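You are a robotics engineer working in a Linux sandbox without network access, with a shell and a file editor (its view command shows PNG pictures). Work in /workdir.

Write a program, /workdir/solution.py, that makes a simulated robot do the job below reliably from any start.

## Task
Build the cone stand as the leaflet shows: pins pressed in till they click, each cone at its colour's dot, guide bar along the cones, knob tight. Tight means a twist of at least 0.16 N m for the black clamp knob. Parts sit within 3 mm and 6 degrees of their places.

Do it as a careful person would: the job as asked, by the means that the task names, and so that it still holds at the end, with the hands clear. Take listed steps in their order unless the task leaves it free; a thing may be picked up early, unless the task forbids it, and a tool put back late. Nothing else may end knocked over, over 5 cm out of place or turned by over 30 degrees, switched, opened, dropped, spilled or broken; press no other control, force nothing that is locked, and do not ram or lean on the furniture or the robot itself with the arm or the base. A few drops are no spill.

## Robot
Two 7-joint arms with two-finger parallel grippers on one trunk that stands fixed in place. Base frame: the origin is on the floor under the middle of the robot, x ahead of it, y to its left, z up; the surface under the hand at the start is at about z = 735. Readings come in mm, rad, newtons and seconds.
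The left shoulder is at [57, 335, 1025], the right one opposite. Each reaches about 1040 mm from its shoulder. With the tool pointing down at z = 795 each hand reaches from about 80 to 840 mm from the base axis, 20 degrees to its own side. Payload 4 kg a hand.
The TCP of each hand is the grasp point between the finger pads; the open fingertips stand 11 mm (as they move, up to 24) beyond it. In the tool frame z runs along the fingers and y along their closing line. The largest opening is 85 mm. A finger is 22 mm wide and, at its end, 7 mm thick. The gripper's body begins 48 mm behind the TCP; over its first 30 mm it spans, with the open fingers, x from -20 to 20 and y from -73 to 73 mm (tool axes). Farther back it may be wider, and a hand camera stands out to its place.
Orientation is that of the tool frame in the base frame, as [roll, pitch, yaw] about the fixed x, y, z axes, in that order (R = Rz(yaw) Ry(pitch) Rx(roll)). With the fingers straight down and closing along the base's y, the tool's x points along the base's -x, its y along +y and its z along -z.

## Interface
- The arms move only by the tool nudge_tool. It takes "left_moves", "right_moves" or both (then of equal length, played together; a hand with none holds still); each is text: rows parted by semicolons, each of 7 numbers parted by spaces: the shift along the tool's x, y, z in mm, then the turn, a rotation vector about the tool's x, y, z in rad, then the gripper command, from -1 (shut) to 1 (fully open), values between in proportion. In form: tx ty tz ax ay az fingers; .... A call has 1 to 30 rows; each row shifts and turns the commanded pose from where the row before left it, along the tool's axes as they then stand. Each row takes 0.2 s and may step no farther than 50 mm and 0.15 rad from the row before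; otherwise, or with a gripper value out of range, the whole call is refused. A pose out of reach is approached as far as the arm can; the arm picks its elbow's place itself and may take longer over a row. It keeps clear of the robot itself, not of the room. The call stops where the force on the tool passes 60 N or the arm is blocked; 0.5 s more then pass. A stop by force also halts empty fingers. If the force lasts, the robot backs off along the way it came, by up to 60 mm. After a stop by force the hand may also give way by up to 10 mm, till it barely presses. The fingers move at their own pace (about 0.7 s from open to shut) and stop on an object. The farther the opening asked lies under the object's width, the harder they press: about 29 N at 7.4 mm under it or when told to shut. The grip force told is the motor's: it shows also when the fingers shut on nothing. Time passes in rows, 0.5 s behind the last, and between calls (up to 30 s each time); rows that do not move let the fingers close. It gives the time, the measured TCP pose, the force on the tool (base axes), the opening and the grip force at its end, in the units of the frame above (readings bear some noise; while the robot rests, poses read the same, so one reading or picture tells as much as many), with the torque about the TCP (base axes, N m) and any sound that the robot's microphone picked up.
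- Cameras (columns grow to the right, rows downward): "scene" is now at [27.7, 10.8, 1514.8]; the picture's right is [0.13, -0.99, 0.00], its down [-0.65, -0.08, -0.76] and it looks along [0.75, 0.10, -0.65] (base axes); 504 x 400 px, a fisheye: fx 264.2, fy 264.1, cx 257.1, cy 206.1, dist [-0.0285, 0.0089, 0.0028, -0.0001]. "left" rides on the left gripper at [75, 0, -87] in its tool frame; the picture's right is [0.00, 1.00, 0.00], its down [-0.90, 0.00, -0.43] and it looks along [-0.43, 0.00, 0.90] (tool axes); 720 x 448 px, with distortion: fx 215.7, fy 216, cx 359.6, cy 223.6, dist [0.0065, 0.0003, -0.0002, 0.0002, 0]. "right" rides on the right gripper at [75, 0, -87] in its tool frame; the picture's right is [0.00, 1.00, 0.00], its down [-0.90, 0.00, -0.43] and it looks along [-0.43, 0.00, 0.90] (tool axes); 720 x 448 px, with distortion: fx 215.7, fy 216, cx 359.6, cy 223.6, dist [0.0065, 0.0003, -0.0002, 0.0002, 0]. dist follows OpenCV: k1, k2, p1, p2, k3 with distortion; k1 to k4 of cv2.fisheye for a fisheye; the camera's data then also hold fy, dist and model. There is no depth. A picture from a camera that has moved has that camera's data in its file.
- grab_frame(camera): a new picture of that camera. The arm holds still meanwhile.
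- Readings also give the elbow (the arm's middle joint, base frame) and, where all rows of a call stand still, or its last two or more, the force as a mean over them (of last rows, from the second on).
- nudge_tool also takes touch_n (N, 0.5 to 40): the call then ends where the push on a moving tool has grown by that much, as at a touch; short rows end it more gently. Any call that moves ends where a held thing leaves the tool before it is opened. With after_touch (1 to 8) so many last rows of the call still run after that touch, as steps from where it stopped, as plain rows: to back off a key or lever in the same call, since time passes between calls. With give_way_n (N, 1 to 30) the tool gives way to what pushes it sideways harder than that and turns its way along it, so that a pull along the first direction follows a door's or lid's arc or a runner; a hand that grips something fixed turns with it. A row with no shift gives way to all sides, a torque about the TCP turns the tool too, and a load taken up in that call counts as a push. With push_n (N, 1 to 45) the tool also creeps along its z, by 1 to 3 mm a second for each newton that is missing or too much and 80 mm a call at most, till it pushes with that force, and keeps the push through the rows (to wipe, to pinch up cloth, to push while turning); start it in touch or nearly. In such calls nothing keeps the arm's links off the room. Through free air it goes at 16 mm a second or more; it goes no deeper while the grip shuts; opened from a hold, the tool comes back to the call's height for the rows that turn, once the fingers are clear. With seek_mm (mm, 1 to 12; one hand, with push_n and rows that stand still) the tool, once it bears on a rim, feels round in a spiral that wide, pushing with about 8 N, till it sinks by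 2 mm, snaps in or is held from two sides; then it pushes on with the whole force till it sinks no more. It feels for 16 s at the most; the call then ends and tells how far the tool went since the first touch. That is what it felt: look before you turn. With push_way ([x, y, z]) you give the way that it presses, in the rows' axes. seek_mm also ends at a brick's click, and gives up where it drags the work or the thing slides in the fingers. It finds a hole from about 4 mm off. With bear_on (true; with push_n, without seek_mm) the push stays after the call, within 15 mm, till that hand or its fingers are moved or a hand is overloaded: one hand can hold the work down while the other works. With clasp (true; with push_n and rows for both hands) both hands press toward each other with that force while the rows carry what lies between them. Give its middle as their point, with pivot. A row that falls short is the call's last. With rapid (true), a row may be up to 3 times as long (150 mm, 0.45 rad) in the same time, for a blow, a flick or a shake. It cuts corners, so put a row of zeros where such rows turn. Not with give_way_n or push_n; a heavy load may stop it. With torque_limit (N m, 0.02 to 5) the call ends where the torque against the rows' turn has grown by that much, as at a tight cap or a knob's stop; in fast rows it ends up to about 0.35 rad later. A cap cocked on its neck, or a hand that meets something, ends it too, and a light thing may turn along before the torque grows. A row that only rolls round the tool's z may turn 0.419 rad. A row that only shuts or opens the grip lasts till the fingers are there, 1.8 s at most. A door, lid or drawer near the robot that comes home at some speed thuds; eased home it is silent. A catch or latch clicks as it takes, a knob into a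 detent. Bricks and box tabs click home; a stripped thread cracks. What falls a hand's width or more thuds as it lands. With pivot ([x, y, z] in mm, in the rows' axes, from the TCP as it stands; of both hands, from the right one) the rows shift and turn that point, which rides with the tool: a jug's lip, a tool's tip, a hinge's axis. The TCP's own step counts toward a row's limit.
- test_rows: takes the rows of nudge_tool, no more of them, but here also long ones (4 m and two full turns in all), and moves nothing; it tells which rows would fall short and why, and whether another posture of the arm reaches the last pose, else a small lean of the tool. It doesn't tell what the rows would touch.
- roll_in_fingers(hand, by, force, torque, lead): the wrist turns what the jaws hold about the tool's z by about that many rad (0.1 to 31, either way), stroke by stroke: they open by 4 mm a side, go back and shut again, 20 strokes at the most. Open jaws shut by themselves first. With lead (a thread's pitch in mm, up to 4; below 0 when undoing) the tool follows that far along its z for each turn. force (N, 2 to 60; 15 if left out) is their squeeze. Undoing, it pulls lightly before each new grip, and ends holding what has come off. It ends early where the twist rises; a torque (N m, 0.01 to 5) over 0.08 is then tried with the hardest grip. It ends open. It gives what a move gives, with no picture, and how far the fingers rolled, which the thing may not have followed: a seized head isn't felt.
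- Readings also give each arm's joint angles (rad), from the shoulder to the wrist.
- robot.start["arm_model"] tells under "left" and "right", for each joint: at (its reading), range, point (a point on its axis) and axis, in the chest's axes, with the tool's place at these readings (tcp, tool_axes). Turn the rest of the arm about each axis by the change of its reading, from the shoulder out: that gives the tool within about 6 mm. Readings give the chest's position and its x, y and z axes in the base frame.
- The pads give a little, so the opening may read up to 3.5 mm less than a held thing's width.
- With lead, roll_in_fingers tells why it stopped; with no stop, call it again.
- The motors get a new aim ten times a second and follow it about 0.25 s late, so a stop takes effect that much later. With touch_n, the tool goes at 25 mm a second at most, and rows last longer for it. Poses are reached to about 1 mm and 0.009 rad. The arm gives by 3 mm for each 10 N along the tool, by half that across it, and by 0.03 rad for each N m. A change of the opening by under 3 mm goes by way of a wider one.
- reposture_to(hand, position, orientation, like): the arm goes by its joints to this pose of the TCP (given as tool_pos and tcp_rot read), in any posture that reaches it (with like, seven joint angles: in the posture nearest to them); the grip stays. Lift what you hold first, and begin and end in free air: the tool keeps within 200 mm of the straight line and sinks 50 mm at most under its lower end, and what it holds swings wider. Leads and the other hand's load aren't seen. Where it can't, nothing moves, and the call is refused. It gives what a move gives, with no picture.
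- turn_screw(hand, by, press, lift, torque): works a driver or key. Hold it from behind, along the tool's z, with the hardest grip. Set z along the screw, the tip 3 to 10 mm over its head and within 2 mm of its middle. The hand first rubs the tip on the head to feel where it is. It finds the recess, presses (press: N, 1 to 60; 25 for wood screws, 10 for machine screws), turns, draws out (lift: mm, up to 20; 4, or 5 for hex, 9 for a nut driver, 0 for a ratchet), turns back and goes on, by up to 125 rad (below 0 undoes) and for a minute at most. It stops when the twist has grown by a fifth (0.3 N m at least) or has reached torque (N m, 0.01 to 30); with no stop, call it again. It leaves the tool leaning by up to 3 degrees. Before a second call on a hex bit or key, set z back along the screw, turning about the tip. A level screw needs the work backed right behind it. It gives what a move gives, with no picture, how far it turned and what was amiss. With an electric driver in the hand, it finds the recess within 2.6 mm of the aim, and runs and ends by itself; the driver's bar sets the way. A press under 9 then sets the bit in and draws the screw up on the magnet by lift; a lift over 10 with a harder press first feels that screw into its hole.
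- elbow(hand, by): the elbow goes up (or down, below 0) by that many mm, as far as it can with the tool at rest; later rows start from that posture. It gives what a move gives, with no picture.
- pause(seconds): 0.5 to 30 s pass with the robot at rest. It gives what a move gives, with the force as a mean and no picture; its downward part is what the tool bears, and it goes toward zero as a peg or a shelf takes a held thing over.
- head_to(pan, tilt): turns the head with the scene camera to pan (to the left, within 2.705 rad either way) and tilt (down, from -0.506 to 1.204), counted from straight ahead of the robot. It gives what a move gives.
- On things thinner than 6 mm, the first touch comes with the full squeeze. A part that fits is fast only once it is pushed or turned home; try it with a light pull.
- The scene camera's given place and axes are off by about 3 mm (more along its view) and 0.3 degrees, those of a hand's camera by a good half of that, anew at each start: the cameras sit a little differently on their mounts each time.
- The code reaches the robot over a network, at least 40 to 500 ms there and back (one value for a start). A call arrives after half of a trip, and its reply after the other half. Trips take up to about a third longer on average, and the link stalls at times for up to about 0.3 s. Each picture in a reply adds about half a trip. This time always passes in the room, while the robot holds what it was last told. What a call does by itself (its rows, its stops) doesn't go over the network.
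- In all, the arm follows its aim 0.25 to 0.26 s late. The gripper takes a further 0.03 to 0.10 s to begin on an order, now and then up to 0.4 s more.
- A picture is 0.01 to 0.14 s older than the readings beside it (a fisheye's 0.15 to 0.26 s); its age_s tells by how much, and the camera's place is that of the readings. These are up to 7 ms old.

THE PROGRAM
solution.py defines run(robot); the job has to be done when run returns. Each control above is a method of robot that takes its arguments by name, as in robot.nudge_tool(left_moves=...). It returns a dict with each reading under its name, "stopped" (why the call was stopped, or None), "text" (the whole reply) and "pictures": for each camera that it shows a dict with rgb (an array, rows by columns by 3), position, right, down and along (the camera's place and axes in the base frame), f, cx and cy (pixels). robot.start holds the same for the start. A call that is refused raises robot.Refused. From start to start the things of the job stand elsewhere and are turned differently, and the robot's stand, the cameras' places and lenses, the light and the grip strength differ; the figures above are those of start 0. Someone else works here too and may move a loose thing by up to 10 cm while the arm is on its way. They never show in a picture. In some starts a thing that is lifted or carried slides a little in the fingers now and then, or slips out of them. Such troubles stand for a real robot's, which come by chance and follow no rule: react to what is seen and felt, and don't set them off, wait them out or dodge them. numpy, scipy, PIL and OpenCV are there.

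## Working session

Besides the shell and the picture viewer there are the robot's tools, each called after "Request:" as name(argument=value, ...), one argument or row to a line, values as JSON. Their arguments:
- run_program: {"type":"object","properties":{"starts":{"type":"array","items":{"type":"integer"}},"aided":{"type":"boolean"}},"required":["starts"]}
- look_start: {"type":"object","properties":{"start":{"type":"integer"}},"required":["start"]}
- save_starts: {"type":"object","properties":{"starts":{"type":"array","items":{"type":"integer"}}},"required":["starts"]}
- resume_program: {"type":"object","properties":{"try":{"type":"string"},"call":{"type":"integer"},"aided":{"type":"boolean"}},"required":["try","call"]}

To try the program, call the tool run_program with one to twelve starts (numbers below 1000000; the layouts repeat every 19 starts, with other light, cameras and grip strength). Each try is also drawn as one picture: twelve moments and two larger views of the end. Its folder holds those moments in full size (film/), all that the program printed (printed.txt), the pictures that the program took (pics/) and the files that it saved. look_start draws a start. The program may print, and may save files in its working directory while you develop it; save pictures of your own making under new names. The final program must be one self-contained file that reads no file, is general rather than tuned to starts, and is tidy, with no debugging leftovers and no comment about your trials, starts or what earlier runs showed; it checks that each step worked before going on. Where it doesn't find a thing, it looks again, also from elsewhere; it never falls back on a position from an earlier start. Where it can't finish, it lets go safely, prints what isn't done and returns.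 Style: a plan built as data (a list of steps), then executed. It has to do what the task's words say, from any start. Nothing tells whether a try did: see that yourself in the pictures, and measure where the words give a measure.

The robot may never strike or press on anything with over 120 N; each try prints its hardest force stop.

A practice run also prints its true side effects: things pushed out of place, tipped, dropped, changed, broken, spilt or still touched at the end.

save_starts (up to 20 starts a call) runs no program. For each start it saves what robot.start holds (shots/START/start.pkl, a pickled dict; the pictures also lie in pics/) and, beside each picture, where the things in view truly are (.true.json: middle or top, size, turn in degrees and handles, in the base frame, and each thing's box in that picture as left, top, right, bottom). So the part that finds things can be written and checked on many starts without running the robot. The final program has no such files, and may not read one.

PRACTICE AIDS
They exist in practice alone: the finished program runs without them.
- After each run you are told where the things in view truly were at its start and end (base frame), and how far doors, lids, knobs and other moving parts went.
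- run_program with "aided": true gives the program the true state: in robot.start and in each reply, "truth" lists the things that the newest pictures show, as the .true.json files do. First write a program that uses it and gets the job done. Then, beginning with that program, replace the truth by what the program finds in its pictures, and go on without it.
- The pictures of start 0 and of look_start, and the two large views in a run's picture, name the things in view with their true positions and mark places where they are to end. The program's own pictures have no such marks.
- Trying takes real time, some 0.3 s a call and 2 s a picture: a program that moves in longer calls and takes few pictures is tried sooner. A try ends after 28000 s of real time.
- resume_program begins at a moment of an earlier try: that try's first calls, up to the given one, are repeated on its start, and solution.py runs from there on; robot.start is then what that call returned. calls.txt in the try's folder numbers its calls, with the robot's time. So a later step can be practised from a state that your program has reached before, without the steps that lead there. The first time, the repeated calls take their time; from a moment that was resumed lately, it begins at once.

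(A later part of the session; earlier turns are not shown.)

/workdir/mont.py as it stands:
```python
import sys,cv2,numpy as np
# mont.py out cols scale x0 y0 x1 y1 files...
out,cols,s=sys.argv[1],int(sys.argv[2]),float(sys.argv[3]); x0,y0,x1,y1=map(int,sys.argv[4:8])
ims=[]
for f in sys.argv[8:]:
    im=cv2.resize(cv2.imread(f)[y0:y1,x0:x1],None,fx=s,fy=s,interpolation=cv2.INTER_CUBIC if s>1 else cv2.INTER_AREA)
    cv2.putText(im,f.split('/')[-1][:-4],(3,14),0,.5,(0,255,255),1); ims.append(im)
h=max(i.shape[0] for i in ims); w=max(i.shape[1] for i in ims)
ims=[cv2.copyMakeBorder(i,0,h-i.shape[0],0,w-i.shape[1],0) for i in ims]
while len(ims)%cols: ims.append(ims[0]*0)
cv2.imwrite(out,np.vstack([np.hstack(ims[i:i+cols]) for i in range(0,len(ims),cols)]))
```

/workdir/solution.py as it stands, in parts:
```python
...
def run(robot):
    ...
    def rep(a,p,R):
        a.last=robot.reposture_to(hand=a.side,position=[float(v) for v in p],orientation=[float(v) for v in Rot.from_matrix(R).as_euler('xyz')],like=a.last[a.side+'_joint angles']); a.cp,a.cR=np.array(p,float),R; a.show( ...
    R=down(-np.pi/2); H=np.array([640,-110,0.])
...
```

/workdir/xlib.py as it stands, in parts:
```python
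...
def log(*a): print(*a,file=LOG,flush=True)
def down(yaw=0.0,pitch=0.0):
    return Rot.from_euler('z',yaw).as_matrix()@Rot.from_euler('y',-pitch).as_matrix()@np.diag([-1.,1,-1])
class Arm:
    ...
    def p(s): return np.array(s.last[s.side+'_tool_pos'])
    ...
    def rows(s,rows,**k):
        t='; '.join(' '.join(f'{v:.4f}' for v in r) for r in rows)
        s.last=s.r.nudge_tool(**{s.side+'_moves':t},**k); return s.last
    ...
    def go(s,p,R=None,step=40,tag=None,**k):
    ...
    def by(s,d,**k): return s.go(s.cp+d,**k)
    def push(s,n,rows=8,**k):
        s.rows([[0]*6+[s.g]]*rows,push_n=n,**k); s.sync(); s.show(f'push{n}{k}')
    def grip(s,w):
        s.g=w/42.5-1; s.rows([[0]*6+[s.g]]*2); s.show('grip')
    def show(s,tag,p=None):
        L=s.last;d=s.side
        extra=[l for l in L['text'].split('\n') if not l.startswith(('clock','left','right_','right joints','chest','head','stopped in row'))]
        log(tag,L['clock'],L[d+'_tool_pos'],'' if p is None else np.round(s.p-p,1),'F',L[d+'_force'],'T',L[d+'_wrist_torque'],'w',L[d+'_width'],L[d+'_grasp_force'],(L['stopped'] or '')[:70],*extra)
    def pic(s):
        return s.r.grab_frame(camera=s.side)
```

View /workdir/tmp/a.png

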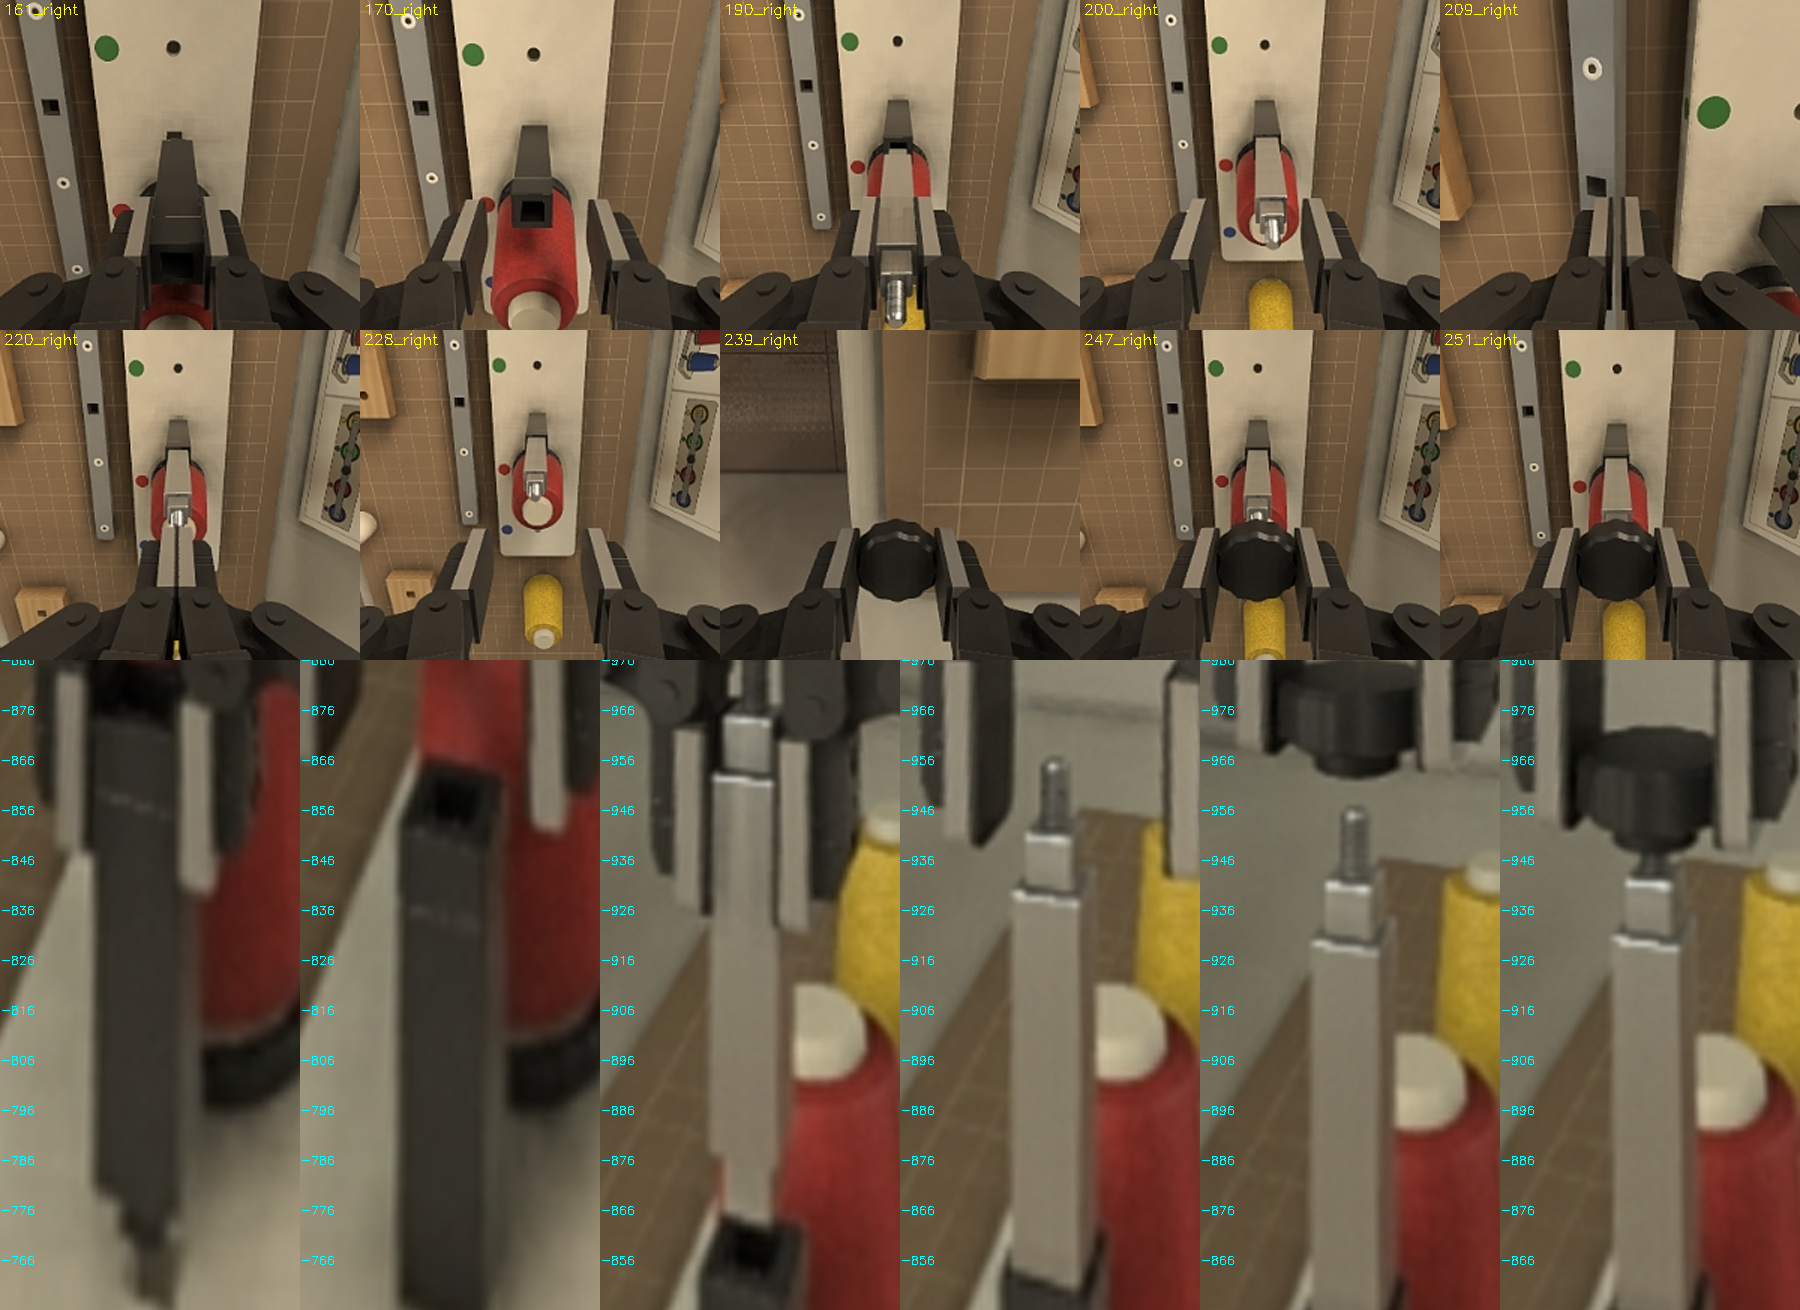

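```bash
cd /workdir
awk '$2>257 && $2<261' runs/006_start0/calls.txt; cat xlib.py > solution.py; cat >> solution.py <<'E'
def run(robot):
    t0=time.time()
    a=Arm(robot,'right'); b=Arm(robot,'left')
    def rep(a,p,R):
        a.last=robot.reposture_to(hand=a.side,position=[float(v) for v in p],orientation=[float(v) for v in Rot.from_matrix(R).as_euler('xyz')],like=a.last[a.side+'_joint angles']); a.cp,a.cR=np.array(p,float),R; a.show('rep',p)
    R=down(-np.pi/2); H=np.array([640,-110,0.])
    def pick(x,y,z,w,R=R):
        a.g=w/42.5-1; a.go([*a.cp[:2],1020]); a.go([x,y,1020],R); a.go([x,y,z+20]); rep(a,[x,y,z],R); a.grip(0); a.by([0,0,40],step=8,tag='lift'); a.go([x,y,1020])
    def over(z,off=(0,0)):
        a.go(H+[0,0,1020],R); rep(a,H+[*off,z],R); a.pic(); b.pic()
    def leave(w):
        a.grip(w); a.by([0,0,40],step=8); rep(a,a.p+[0,0,10],R); a.pic(); b.pic(); log('real',time.time()-t0)
    pick(561,-91,767,34,down(-np.pi/2-.017))
    if a.last['right_width']<10: pick(557,-92,767,40,down(-np.pi/2-.017))
    over(955+26+6); a.by([0,0,-36],step=2,touch_n=4)
    if a.p[2]>959: a.push(10,seek_mm=4)
    leave(36)
    pick(402,-489,767,55); over(955+26+6)
    for d in [(1,0),(0,1),(-.5,0),(0,-.5),(0,0)]: rep(a,H+[*d,987],R)
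    a.by([0,0,-25],step=2,touch_n=3)
    for i in range(5):
        a.last=robot.roll_in_fingers(hand='right',by=6.28 if i<2 else 15,force=15,torque=0.2,lead=1.0); a.show('roll'); log(a.last['stopped'],a.last['right_tcp_rot'],[k for k in a.last if not k.startswith(('left','right_'))],time.time()-t0); b.pic()
        if a.last['stopped']: break
    a.pic()
E
```

```text
165 257.5 s nudge_tool
166 258.5 s reposture_to
167 258.7 s grab_frame
168 258.9 s grab_frame
169 260.3 s nudge_tool
```

Request:
resume_program(
  try="runs/006_start0",
  call=166,
)

```text
start 0: the program ran to its end; ended at 380 s after 40 calls; force stops 0; side effects: os mast high is still touched; os bar is still touched; picture: runs/007_start0/film.png
truly, at the start (base frame, mm): cone stand base middle [640.0, -110.0, 751.0], turned -90.0 degrees; grey felt pad middle [480.0, 254.0, 747.0], turned -54.0 degrees; white cone insert middle [487.0, -194.0, 758.0], turned 6.0 degrees; yellow overlock cone middle [648.0, -354.0, 789.0], turned 112.0 degrees; grey felt pad middle [568.0, 384.0, 741.0], turned -3.0 degrees; white cone insert middle [412.0, -247.0, 758.0], turned -132.0 degrees; green overlock cone middle [769.0, 266.0, 787.0], turned 123.0 degrees; grey felt pad middle [486.0, -263.0, 747.0], turned -153.0 degrees; white cone insert middle [584.0, 186.0, 758.0], turned -156.0 degrees; red overlock cone middle [698.0, -479.0, 789.0], turned -37.0 degrees; grey felt pad middle [564.0, -602.0, 741.0], turned 140.0 degrees; white cone insert middle [754.0, 347.0, 755.0], turned 31.0 degrees; blue overlock cone middle [721.0, 134.0, 789.0], turned 80.0 degrees; black lower mast middle [465.0, -402.0, 804.0], turned -90.0 degrees; silver upper mast middle [465.0, -348.0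, 806.0], turned -90.0 degrees; thread guide bar middle [561.0, -91.0, 747.0], turned -91.0 degrees
truly, at the end (base frame, mm): cone stand base middle [640.0, -110.0, 751.0], turned -90.0 degrees; grey felt pad middle [480.0, 254.0, 747.0], turned -54.0 degrees; yellow overlock cone middle [648.0, -354.0, 789.0], turned 112.0 degrees; grey felt pad middle [568.0, 384.0, 741.0], turned -3.0 degrees; white cone insert middle [412.0, -247.0, 758.0], turned -132.0 degrees; grey felt pad middle [640.0, -165.0, 767.0], turned -153.0 degrees; white cone insert middle [584.0, 186.0, 758.0], turned -156.0 degrees; red overlock cone middle [641.0, -165.0, 821.0], turned -38.0 degrees; grey felt pad middle [564.0, -602.0, 741.0], turned 140.0 degrees; blue overlock cone middle [721.0, 134.0, 789.0], turned 80.0 degrees; black lower mast middle [641.0, -111.0, 802.0], turned -92.0 degrees; silver upper mast middle [645.0, -109.0, 900.0], turned -91.0 degrees; thread guide bar middle [646.0, -107.0, 939.0], turned -91.0 degrees; cone pin middle [460.0, 54.0, 786.0], turned -90.0 degrees; cone pin middle [460.0, 8.0, 786.0], turned -90.0 degrees; cone pin middle [460.0, -38.0, 786.0], turned -90.0 degrees
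```

```bash
cd /workdir; D=$(ls -d runs/* | tail -1); ls $D $D/pics | grep -v json | tr '\n' ' '; cat $D/log.txt | cut -c1-500; tail -3 $D/calls.txt
```

```text
runs/007_start0: calls.txt film film.png log.txt pics printed.txt solution.py  runs/007_start0/pics: 212_right.png 213_left.png 220_right.png 221_left.png 232_right.png 233_left.png 242_left.png 245_left.png 246_right.png rep 265.3 [560.8, -90.3, 766.7] [-0.2  0.7 -0.3] F [-0.3, 0.6, 0.1] T [0.01, -0.02, -0.03] w 34.2 0.0 
grip 266.6 [560.8, -91.3, 766.5]  F [0.4, -0.4, 0.1] T [-0.03, -0.01, 0.03] w 20.2 28.9 
lift 268.3 [561.2, -91.2, 808.0] [ 0.2 -0.2  1. ] F [0.5, -0.6, -0.6] T [0.01, 0.02, 0.0] w 20.2 28.4 
rep 272.7 [639.6, -110.1, 987.5] [-0.4 -0.1  0.5] F [0.3, 0.5, -1.0] T [0.02, -0.01, -0.01] w 20.2 29.0 
go 275.9 [640.6, -109.6, 973.4] [ 0.6  0.4 22.4] F [-0.7, 0.3, 0.5] T [0.04, 0.03, -0.01] w 20.2 28.7 stopped in row 9 (right hand): the force on the tool changed by as muc
push10{'seek_mm': 4} 293.2 [641.3, -108.2, 972.7]  F [-0.3, 0.3, 7.6] T [0.03, 0.03, -0.01] w 20.2 28.6  the right tool went since the first touch: [0.3, 0.9, -0.5]
grip 294.9 [641.3, -108.0, 973.0]  F [0.2, 0.1, -0.7] T [-0.01, 0.0, 0.02] w 36.5 0.0 
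rep 297.6 [641.7, -108.6, 1017.0] [-0.1  0.5 -0.1] F [1.0, 0.4, -1.1] T [-0.03, -0.03, -0.03] w 36.5 0.0 
real 182.53885555267334
go 304.8 [403.2, -486.6, 791.2] [1.2 2.4 4.2] F [-0.5, 0.8, -0.4] T [-0.02, 0.03, 0.01] w 55.3 0.1 
rep 305.9 [402.4, -489.0, 767.1] [0.4 0.  0.1] F [0.2, -0.3, 0.0] T [-0.02, 0.01, 0.0] w 55.3 0.1 
grip 307.4 [401.9, -488.9, 766.7]  F [-0.2, 0.2, -0.9] T [-0.01, -0.02, 0.02] w 30.2 28.6 
lift 309.1 [401.9, -490.5, 807.8] [-0.1 -1.5  0.8] F [-0.1, -0.3, -0.2] T [0.0, 0.02, 0.01] w 30.2 29.3 
rep 315.3 [639.9, -109.8, 987.4] [-0.1  0.2  0.4] F [0.7, 0.4, 0.0] T [0.01, 0.02, -0.01] w 30.2 28.9 
rep 316.8 [640.7, -109.4, 986.8] [-0.3  0.6 -0.2] F [0.7, 0.3, 0.1] T [0.01, 0.01, 0.0] w 30.2 29.1 
rep 317.7 [639.8, -108.7, 987.4] [-0.2  0.3  0.4] F [0.4, -0.1, 0.4] T [-0.01, -0.01, 0.0] w 30.2 29.0 
rep 318.6 [639.9, -110.0, 987.2] [0.4 0.  0.2] F [0.5, -0.5, -0.2] T [0.0, -0.01, 0.02] w 30.2 28.7 
rep 319.5 [640.1, -111.1, 987.1] [ 0.1 -0.6  0.1] F [0.6, -0.5, 0.3] T [0.03, -0.01, -0.01] w 30.2 28.5 
rep 320.4 [639.8, -109.7, 987.6] [-0.2  0.3  0.6] F [-0.2, -0.1, -0.7] T [0.01, 0.03, 0.01] w 30.2 28.6 
go 322.7 [640.3, -110.7, 977.7] [ 0.3 -0.7 15.7] F [-0.1, 1.0, 1.3] T [0.04, -0.01, 0.0] w 30.2 28.9 stopped in row 8 (right hand): the force on the tool changed by as muc
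roll 345.4 [641.6, -110.1, 977.3]  F [-0.2, 0.7, 0.3] T [0.04, -0.01, 0.02] w 45.6 0.0  fingers rolled: 6.283 strokes: 3
None [3.142, 0.003, -1.568] ['stopped', 'text', 'clock', 'chest position', 'chest axes', 'head pan, tilt', 'fingers rolled', 'strokes', 'pictures'] 486.42009234428406
roll 379.8 [642.1, -109.3, 975.9]  F [-0.1, 0.8, 0.2] T [-0.03, -0.02, -0.01] w 5.6 26.9 the grip shut on nothing heard: thud fingers rolled: 4.189 strokes: 2 stopped: the grip shut on nothing
the grip shut on nothing [3.14, 0.007, 0.525] ['stopped', 'text', 'clock', 'chest position', 'chest axes', 'head pan, tilt', 'heard', 'fingers rolled', 'strokes', 'pictures'] 710.8902018070221
204 379.8 s roll_in_fingers
205 380.0 s grab_frame
206 380.3 s grab_frame
```

```bash
cd /workdir; P=runs/007_start0/pics; python3 mont.py tmp/a.png 3 0.8 0 0 720 448 $P/{212_right,213_left,221_left,233_left,242_left,245_left}.png
```

```text
(no output)
```

View /workdir/tmp/a.png

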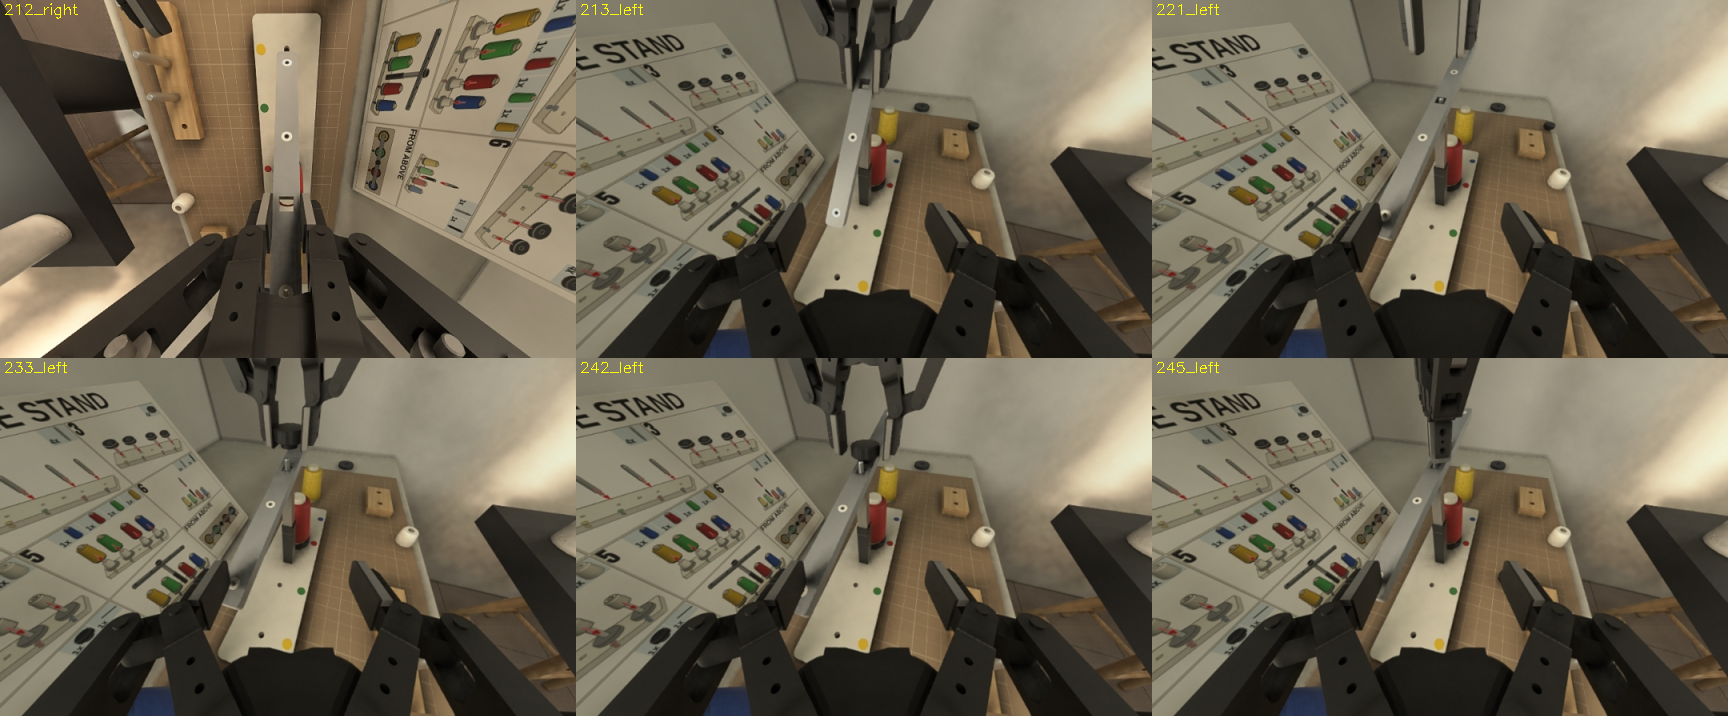

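```bash
cd /workdir; cat xlib.py > solution.py; cat >> solution.py <<'E'
def run(robot):
    t0=time.time()
    a=Arm(robot,'right'); b=Arm(robot,'left')
    b.by([0,90,10])
    def rep(a,p,R):
        a.last=robot.reposture_to(hand=a.side,position=[float(v) for v in p],orientation=[float(v) for v in Rot.from_matrix(R).as_euler('xyz')],like=a.last[a.side+'_joint angles']); a.cp,a.cR=np.array(p,float),R; a.show('rep',p)
    R=down(-np.pi/2); H=np.array([640,-110,0.])
    def pick(x,y,z,w,R=R):
        a.g=w/42.5-1; a.go([*a.cp[:2],1020]); a.go([x,y,1020],R); a.go([x,y,z+20]); rep(a,[x,y,z],R); a.grip(0); a.by([0,0,40],step=8,tag='lift'); a.go([x,y,1020])
    def over(z,off=(0,0)):
        a.go(H+[0,0,1020],R); rep(a,H+[*off,z],R); a.pic(); T(b.pic())
    def T(r): log([(t['name'],t['centre'],t['yaw'],t['tilt']) for t in r['truth'] if 'mast' in t['name'] or 'bar' in t['name'] or 'knob' in t['name']],time.time()-t0)
    def leave(w):
        a.grip(w); a.by([0,0,40],step=8); rep(a,a.p+[0,0,10],R); a.pic(); T(b.pic())
    pick(561,-91,767,34,down(-np.pi/2-.017))
    if a.last['right_width']<10: pick(557,-92,767,40,down(-np.pi/2-.017))
    over(955+26+6); a.by([0,0,-36],step=2,touch_n=4); T(b.pic())
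    if a.p[2]>959: a.push(10,seek_mm=4)
    if a.p[2]>959: return
    a.push(15,rows=5)
    leave(36)
    pick(402,-489,767,55); over(955+26+6)
    a.by([0,0,-25],step=2,touch_n=3)
    for i in range(5):
        a.last=robot.roll_in_fingers(hand='right',by=6.28 if i<1 else 15,force=15,torque=0.2,lead=1.0); a.show('roll'); log(a.last['right_tcp_rot']); T(b.pic())
        if a.last['stopped'] or time.time()-t0>700: break
    a.pic()
E
```

```text
(no output)
```

Request:
resume_program(
  try="runs/006_start0",
  call=166,
  aided=true,
)

```text
start 0: the program ran to its end; ended at 494 s after 41 calls; force stops 0; side effects: none; picture: runs/008_start0/film.png
truly, at the start (base frame, mm): cone stand base middle [640.0, -110.0, 751.0], turned -90.0 degrees; grey felt pad middle [480.0, 254.0, 747.0], turned -54.0 degrees; white cone insert middle [487.0, -194.0, 758.0], turned 6.0 degrees; yellow overlock cone middle [648.0, -354.0, 789.0], turned 112.0 degrees; grey felt pad middle [568.0, 384.0, 741.0], turned -3.0 degrees; white cone insert middle [412.0, -247.0, 758.0], turned -132.0 degrees; green overlock cone middle [769.0, 266.0, 787.0], turned 123.0 degrees; grey felt pad middle [486.0, -263.0, 747.0], turned -153.0 degrees; white cone insert middle [584.0, 186.0, 758.0], turned -156.0 degrees; red overlock cone middle [698.0, -479.0, 789.0], turned -37.0 degrees; grey felt pad middle [564.0, -602.0, 741.0], turned 140.0 degrees; white cone insert middle [754.0, 347.0, 755.0], turned 31.0 degrees; blue overlock cone middle [721.0, 134.0, 789.0], turned 80.0 degrees; black lower mast middle [465.0, -402.0, 804.0], turned -90.0 degrees; silver upper mast middle [465.0, -348.0, 806.0], turned -90.0 degrees; thread guide bar middle [561.0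, -91.0, 747.0], turned -91.0 degrees
truly, at the end (base frame, mm): cone stand base middle [640.0, -110.0, 751.0], turned -90.0 degrees; grey felt pad middle [480.0, 254.0, 747.0], turned -54.0 degrees; yellow overlock cone middle [648.0, -354.0, 789.0], turned 112.0 degrees; grey felt pad middle [568.0, 384.0, 741.0], turned -3.0 degrees; white cone insert middle [412.0, -247.0, 758.0], turned -132.0 degrees; green overlock cone middle [769.0, 266.0, 787.0], turned 123.0 degrees; grey felt pad middle [640.0, -165.0, 767.0], turned -153.0 degrees; white cone insert middle [584.0, 186.0, 758.0], turned -156.0 degrees; red overlock cone middle [641.0, -165.0, 821.0], turned -38.0 degrees; grey felt pad middle [564.0, -602.0, 741.0], turned 140.0 degrees; blue overlock cone middle [721.0, 134.0, 789.0], turned 80.0 degrees; black lower mast middle [640.0, -110.0, 802.0], turned -93.0 degrees; silver upper mast middle [640.0, -110.0, 899.0], turned -95.0 degrees; thread guide bar middle [640.0, -110.0, 937.0], turned -98.0 degrees; cone pin middle [460.0, 54.0, 786.0], turned -90.0 degrees; cone pin middle [460.0, 8.0, 786.0], turned -90.0 degrees
```

```bash
cd /workdir; D=$(ls -d runs/* | tail -1); ls $D $D/pics | grep -v json | tr '\n' ' '; cat $D/log.txt | cut -c1-500; tail -3 $D/calls.txt
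```

```text
runs/008_start0: calls.txt film film.png log.txt pics printed.txt solution.py  runs/008_start0/pics: 214_right.png 215_left.png 217_left.png 222_right.png 223_left.png 234_right.png 235_left.png 240_left.png 243_left.png 246_left.png 249_left.png 250_right.png rep 266.4 [561.1, -91.0, 767.0] [0.1 0.  0. ] F [0.1, 0.5, 0.0] T [0.0, -0.03, 0.0] w 34.1 0.1 
grip 267.9 [561.2, -91.3, 767.0]  F [1.3, -0.8, 0.5] T [0.15, 0.01, -0.03] w 20.0 29.0 
lift 269.6 [561.3, -91.0, 806.7] [ 0.3  0.  -0.3] F [-0.1, 0.4, -1.9] T [-0.01, 0.01, 0.03] w 20.0 29.0 
rep 274.1 [640.5, -109.9, 987.3] [0.5 0.1 0.3] F [-0.9, 0.3, -0.1] T [-0.01, 0.0, -0.01] w 20.0 28.6 
[('black lower mast', [640.0, -109.0, 802.0], -90.0, 0), ('silver upper mast', [640.0, -109.0, 899.0], -90.0, 0), ('thread guide bar', [640.0, -109.0, 967.0], -90.0, 0)] 30.837446451187134
go 279.0 [639.5, -109.7, 956.9] [-0.5  0.3  5.9] F [-0.4, -0.7, 0.4] T [0.0, 0.03, 0.03] w 20.0 28.6 stopped in row 18 (right hand): the force on the tool changed by as mu
[('black lower mast', [640.0, -109.0, 802.0], -90.0, 0), ('silver upper mast', [640.0, -109.0, 899.0], -90.0, 0), ('thread guide bar', [640.0, -109.0, 937.0], -90.0, 0)] 46.58812856674194
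push15{} 281.0 [639.9, -109.3, 956.9]  F [-0.7, -0.5, 13.2] T [-0.04, 0.1, 0.02] w 20.0 28.6 
grip 282.7 [640.1, -109.2, 957.0]  F [-0.1, 0.2, 0.1] T [0.03, -0.01, 0.0] w 36.5 0.0 
go 284.4 [639.4, -110.3, 987.0] [-0.6 -1.1 -5.9] F [-0.1, 0.1, 0.0] T [-0.01, 0.0, 0.02] w 36.5 0.0 
rep 285.3 [639.7, -110.3, 997.8] [0.3 0.  0.8] F [-1.1, -0.8, -0.8] T [-0.03, -0.01, -0.02] w 36.5 0.0 
[('black lower mast', [640.0, -109.0, 802.0], -90.0, 0), ('silver upper mast', [640.0, -109.0, 899.0], -90.0, 0), ('thread guide bar', [640.0, -109.0, 937.0], -90.0, 0)] 65.64731287956238
rep 292.9 [402.1, -489.2, 766.9] [ 0.1 -0.2 -0.1] F [-0.2, -0.3, 0.3] T [0.0, 0.0, 0.01] w 55.4 0.0 
grip 294.4 [402.2, -489.3, 767.0]  F [0.5, 0.1, 0.1] T [-0.02, -0.01, 0.01] w 30.4 28.8 
lift 296.1 [402.6, -488.7, 807.7] [0.6 0.3 0.7] F [0.6, -0.3, -0.8] T [-0.01, 0.0, -0.01] w 30.4 29.3 
rep 302.2 [640.2, -110.1, 986.8] [ 0.2 -0.1 -0.2] F [0.1, 0.3, 0.3] T [0.0, 0.01, 0.02] w 30.4 29.1 
[('black lower mast', [640.0, -109.0, 802.0], -90.0, 0), ('silver upper mast', [640.0, -109.0, 899.0], -90.0, 0), ('thread guide bar', [640.0, -109.0, 937.0], -90.0, 0)] 96.44883489608765
go 305.4 [641.1, -110.9, 974.9] [ 1.1 -0.9 12.9] F [0.5, 0.5, 0.5] T [0.0, -0.03, -0.02] w 30.4 29.0 stopped in row 9 (right hand): the force on the tool changed by as muc
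roll 328.2 [638.1, -109.9, 973.3]  F [0.7, 0.7, -0.7] T [0.01, 0.01, -0.01] w 44.9 0.1  fingers rolled: 6.283 strokes: 3
[3.14, 0.0, -1.574]
[('black lower mast', [640.0, -110.0, 802.0], -93.0, 0), ('silver upper mast', [640.0, -110.0, 899.0], -97.0, 0), ('thread guide bar', [640.0, -110.0, 937.0], -97.0, 0)] 191.86576914787292
roll 390.9 [640.2, -110.3, 972.1]  F [0.5, 0.9, 0.3] T [-0.02, 0.02, 0.03] w 44.9 0.0  fingers rolled: 13.614 strokes: 5
[3.133, -0.007, -2.622]
[('black lower mast', [640.0, -110.0, 802.0], -93.0, 0), ('silver upper mast', [640.0, -110.0, 899.0], -96.0, 0), ('thread guide bar', [640.0, -110.0, 937.0], -97.0, 0)] 394.13765048980713
roll 450.8 [639.9, -109.0, 970.5]  F [0.7, 0.2, -0.4] T [0.0, 0.0, 0.01] w 45.8 0.0  fingers rolled: 12.566 strokes: 5
[3.131, 0.007, -2.614]
[('black lower mast', [640.0, -110.0, 802.0], -93.0, 0), ('silver upper mast', [640.0, -110.0, 899.0], -96.0, 0), ('thread guide bar', [640.0, -110.0, 937.0], -98.0, 0)] 594.5165123939514
roll 492.9 [639.3, -110.9, 970.7]  F [-0.6, -0.2, 0.0] T [0.01, -0.02, 0.03] w 46.0 0.0 the twist at the wrist rose to the torque asked for fingers rolled: 5.742 strokes: 4 stopped: the twist at the wrist rose to the torque asked for
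[-3.14, 0.016, -1.388]
[('black lower mast', [640.0, -110.0, 802.0], -93.0, 0), ('silver upper mast', [640.0, -110.0, 899.0], -95.0, 0), ('thread guide bar', [640.0, -110.0, 937.0], -98.0, 0)] 721.3654561042786
205 492.9 s roll_in_fingers
206 493.0 s grab_frame
207 493.3 s grab_frame
```

```bash
cd /workdir
cat xlib.py > solution.py; cat >> solution.py <<'E'
def run(robot):
    t0=time.time()
    A={'right':Arm(robot,'right'),'left':Arm(robot,'left')}; S={'right':-1,'left':1}
    truth={}; data=[]
    def T(r):
        for t in r.get('truth',[]): truth[(t['name'],tuple(t['centre']))]=t
    T(robot.start)
    def shot(h,p,R,tag):
        a=A[h]; a.go(p,R,step=45); a.rows([[0]*6+[a.g]]); r=a.pic(); T(r)
        q={k:v for k,v in r['pictures'][h].items() if k!='rgb'}
        data.append(dict(hand=h,tag=tag,cam=q,aim=(a.cp,a.cR),read={k:v for k,v in a.last.items() if k.startswith(h)},truth=r['truth']))
    base=np.array([t for t in truth.values() if 'base' in t['name']][0]['centre'])
    things=[t for t in truth.values() if 'base' not in t['name'] and 'silver' not in t['name']]
    rng=np.random.default_rng(int(base[0]))
    for h in A: shot(h,[400,base[1]+S[h]*400,1020],down(S[h]*.5),'survey')
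    for h in A:
        s=S[h]; a=A[h]
        shot(h,[base[0]+30,base[1]+s*380,1000],down(s*.3),'survey')
        shot(h,[base[0]-110,base[1]+s*130,1000],down(0),'survey')
        shot(h,[base[0]+30,base[1]+s*100,980],down(0),'survey')
        shot(h,[base[0]+10,base[1]+s*30,900],down(0,-.35),'cal')
        shot(h,[base[0],base[1]+s*10,900],down(s*np.pi/2),'cal')
        shot(h,[base[0]-30,base[1]+s*30,900],down(s*np.pi,-.35),'cal')
        mine=[t for t in things if (t['centre'][1]-base[1])*s>0 and 270<np.hypot(t['centre'][0]-57,t['centre'][1]-s*335)<730 and (t['centre'][0]<base[0]+70 or abs(t['centre'][1]-base[1])>330)]
        mine.sort(key=lambda t:-t['tilt']-8*('mast' in t['name'])-rng.random()*5)
        for t in mine[:3]:
            c=np.array(t['centre']); a.go([*a.cp[:2],930],down(s*np.pi/2),step=45)
            shot(h,[c[0]-20,c[1]+s*10,910 if t['foot_top_z'][1]>800 else 890],down(s*np.pi/2),'close')
        a.go([400,base[1]+s*400,1000],step=45)
    pickle.dump(dict(data=data,truth=list(truth.values()),start={k:v for k,v in robot.start.items() if k!='pictures'}),open('data.pkl','wb'))
    print(round(time.time()-t0))
E
```

```text
(no output)
```

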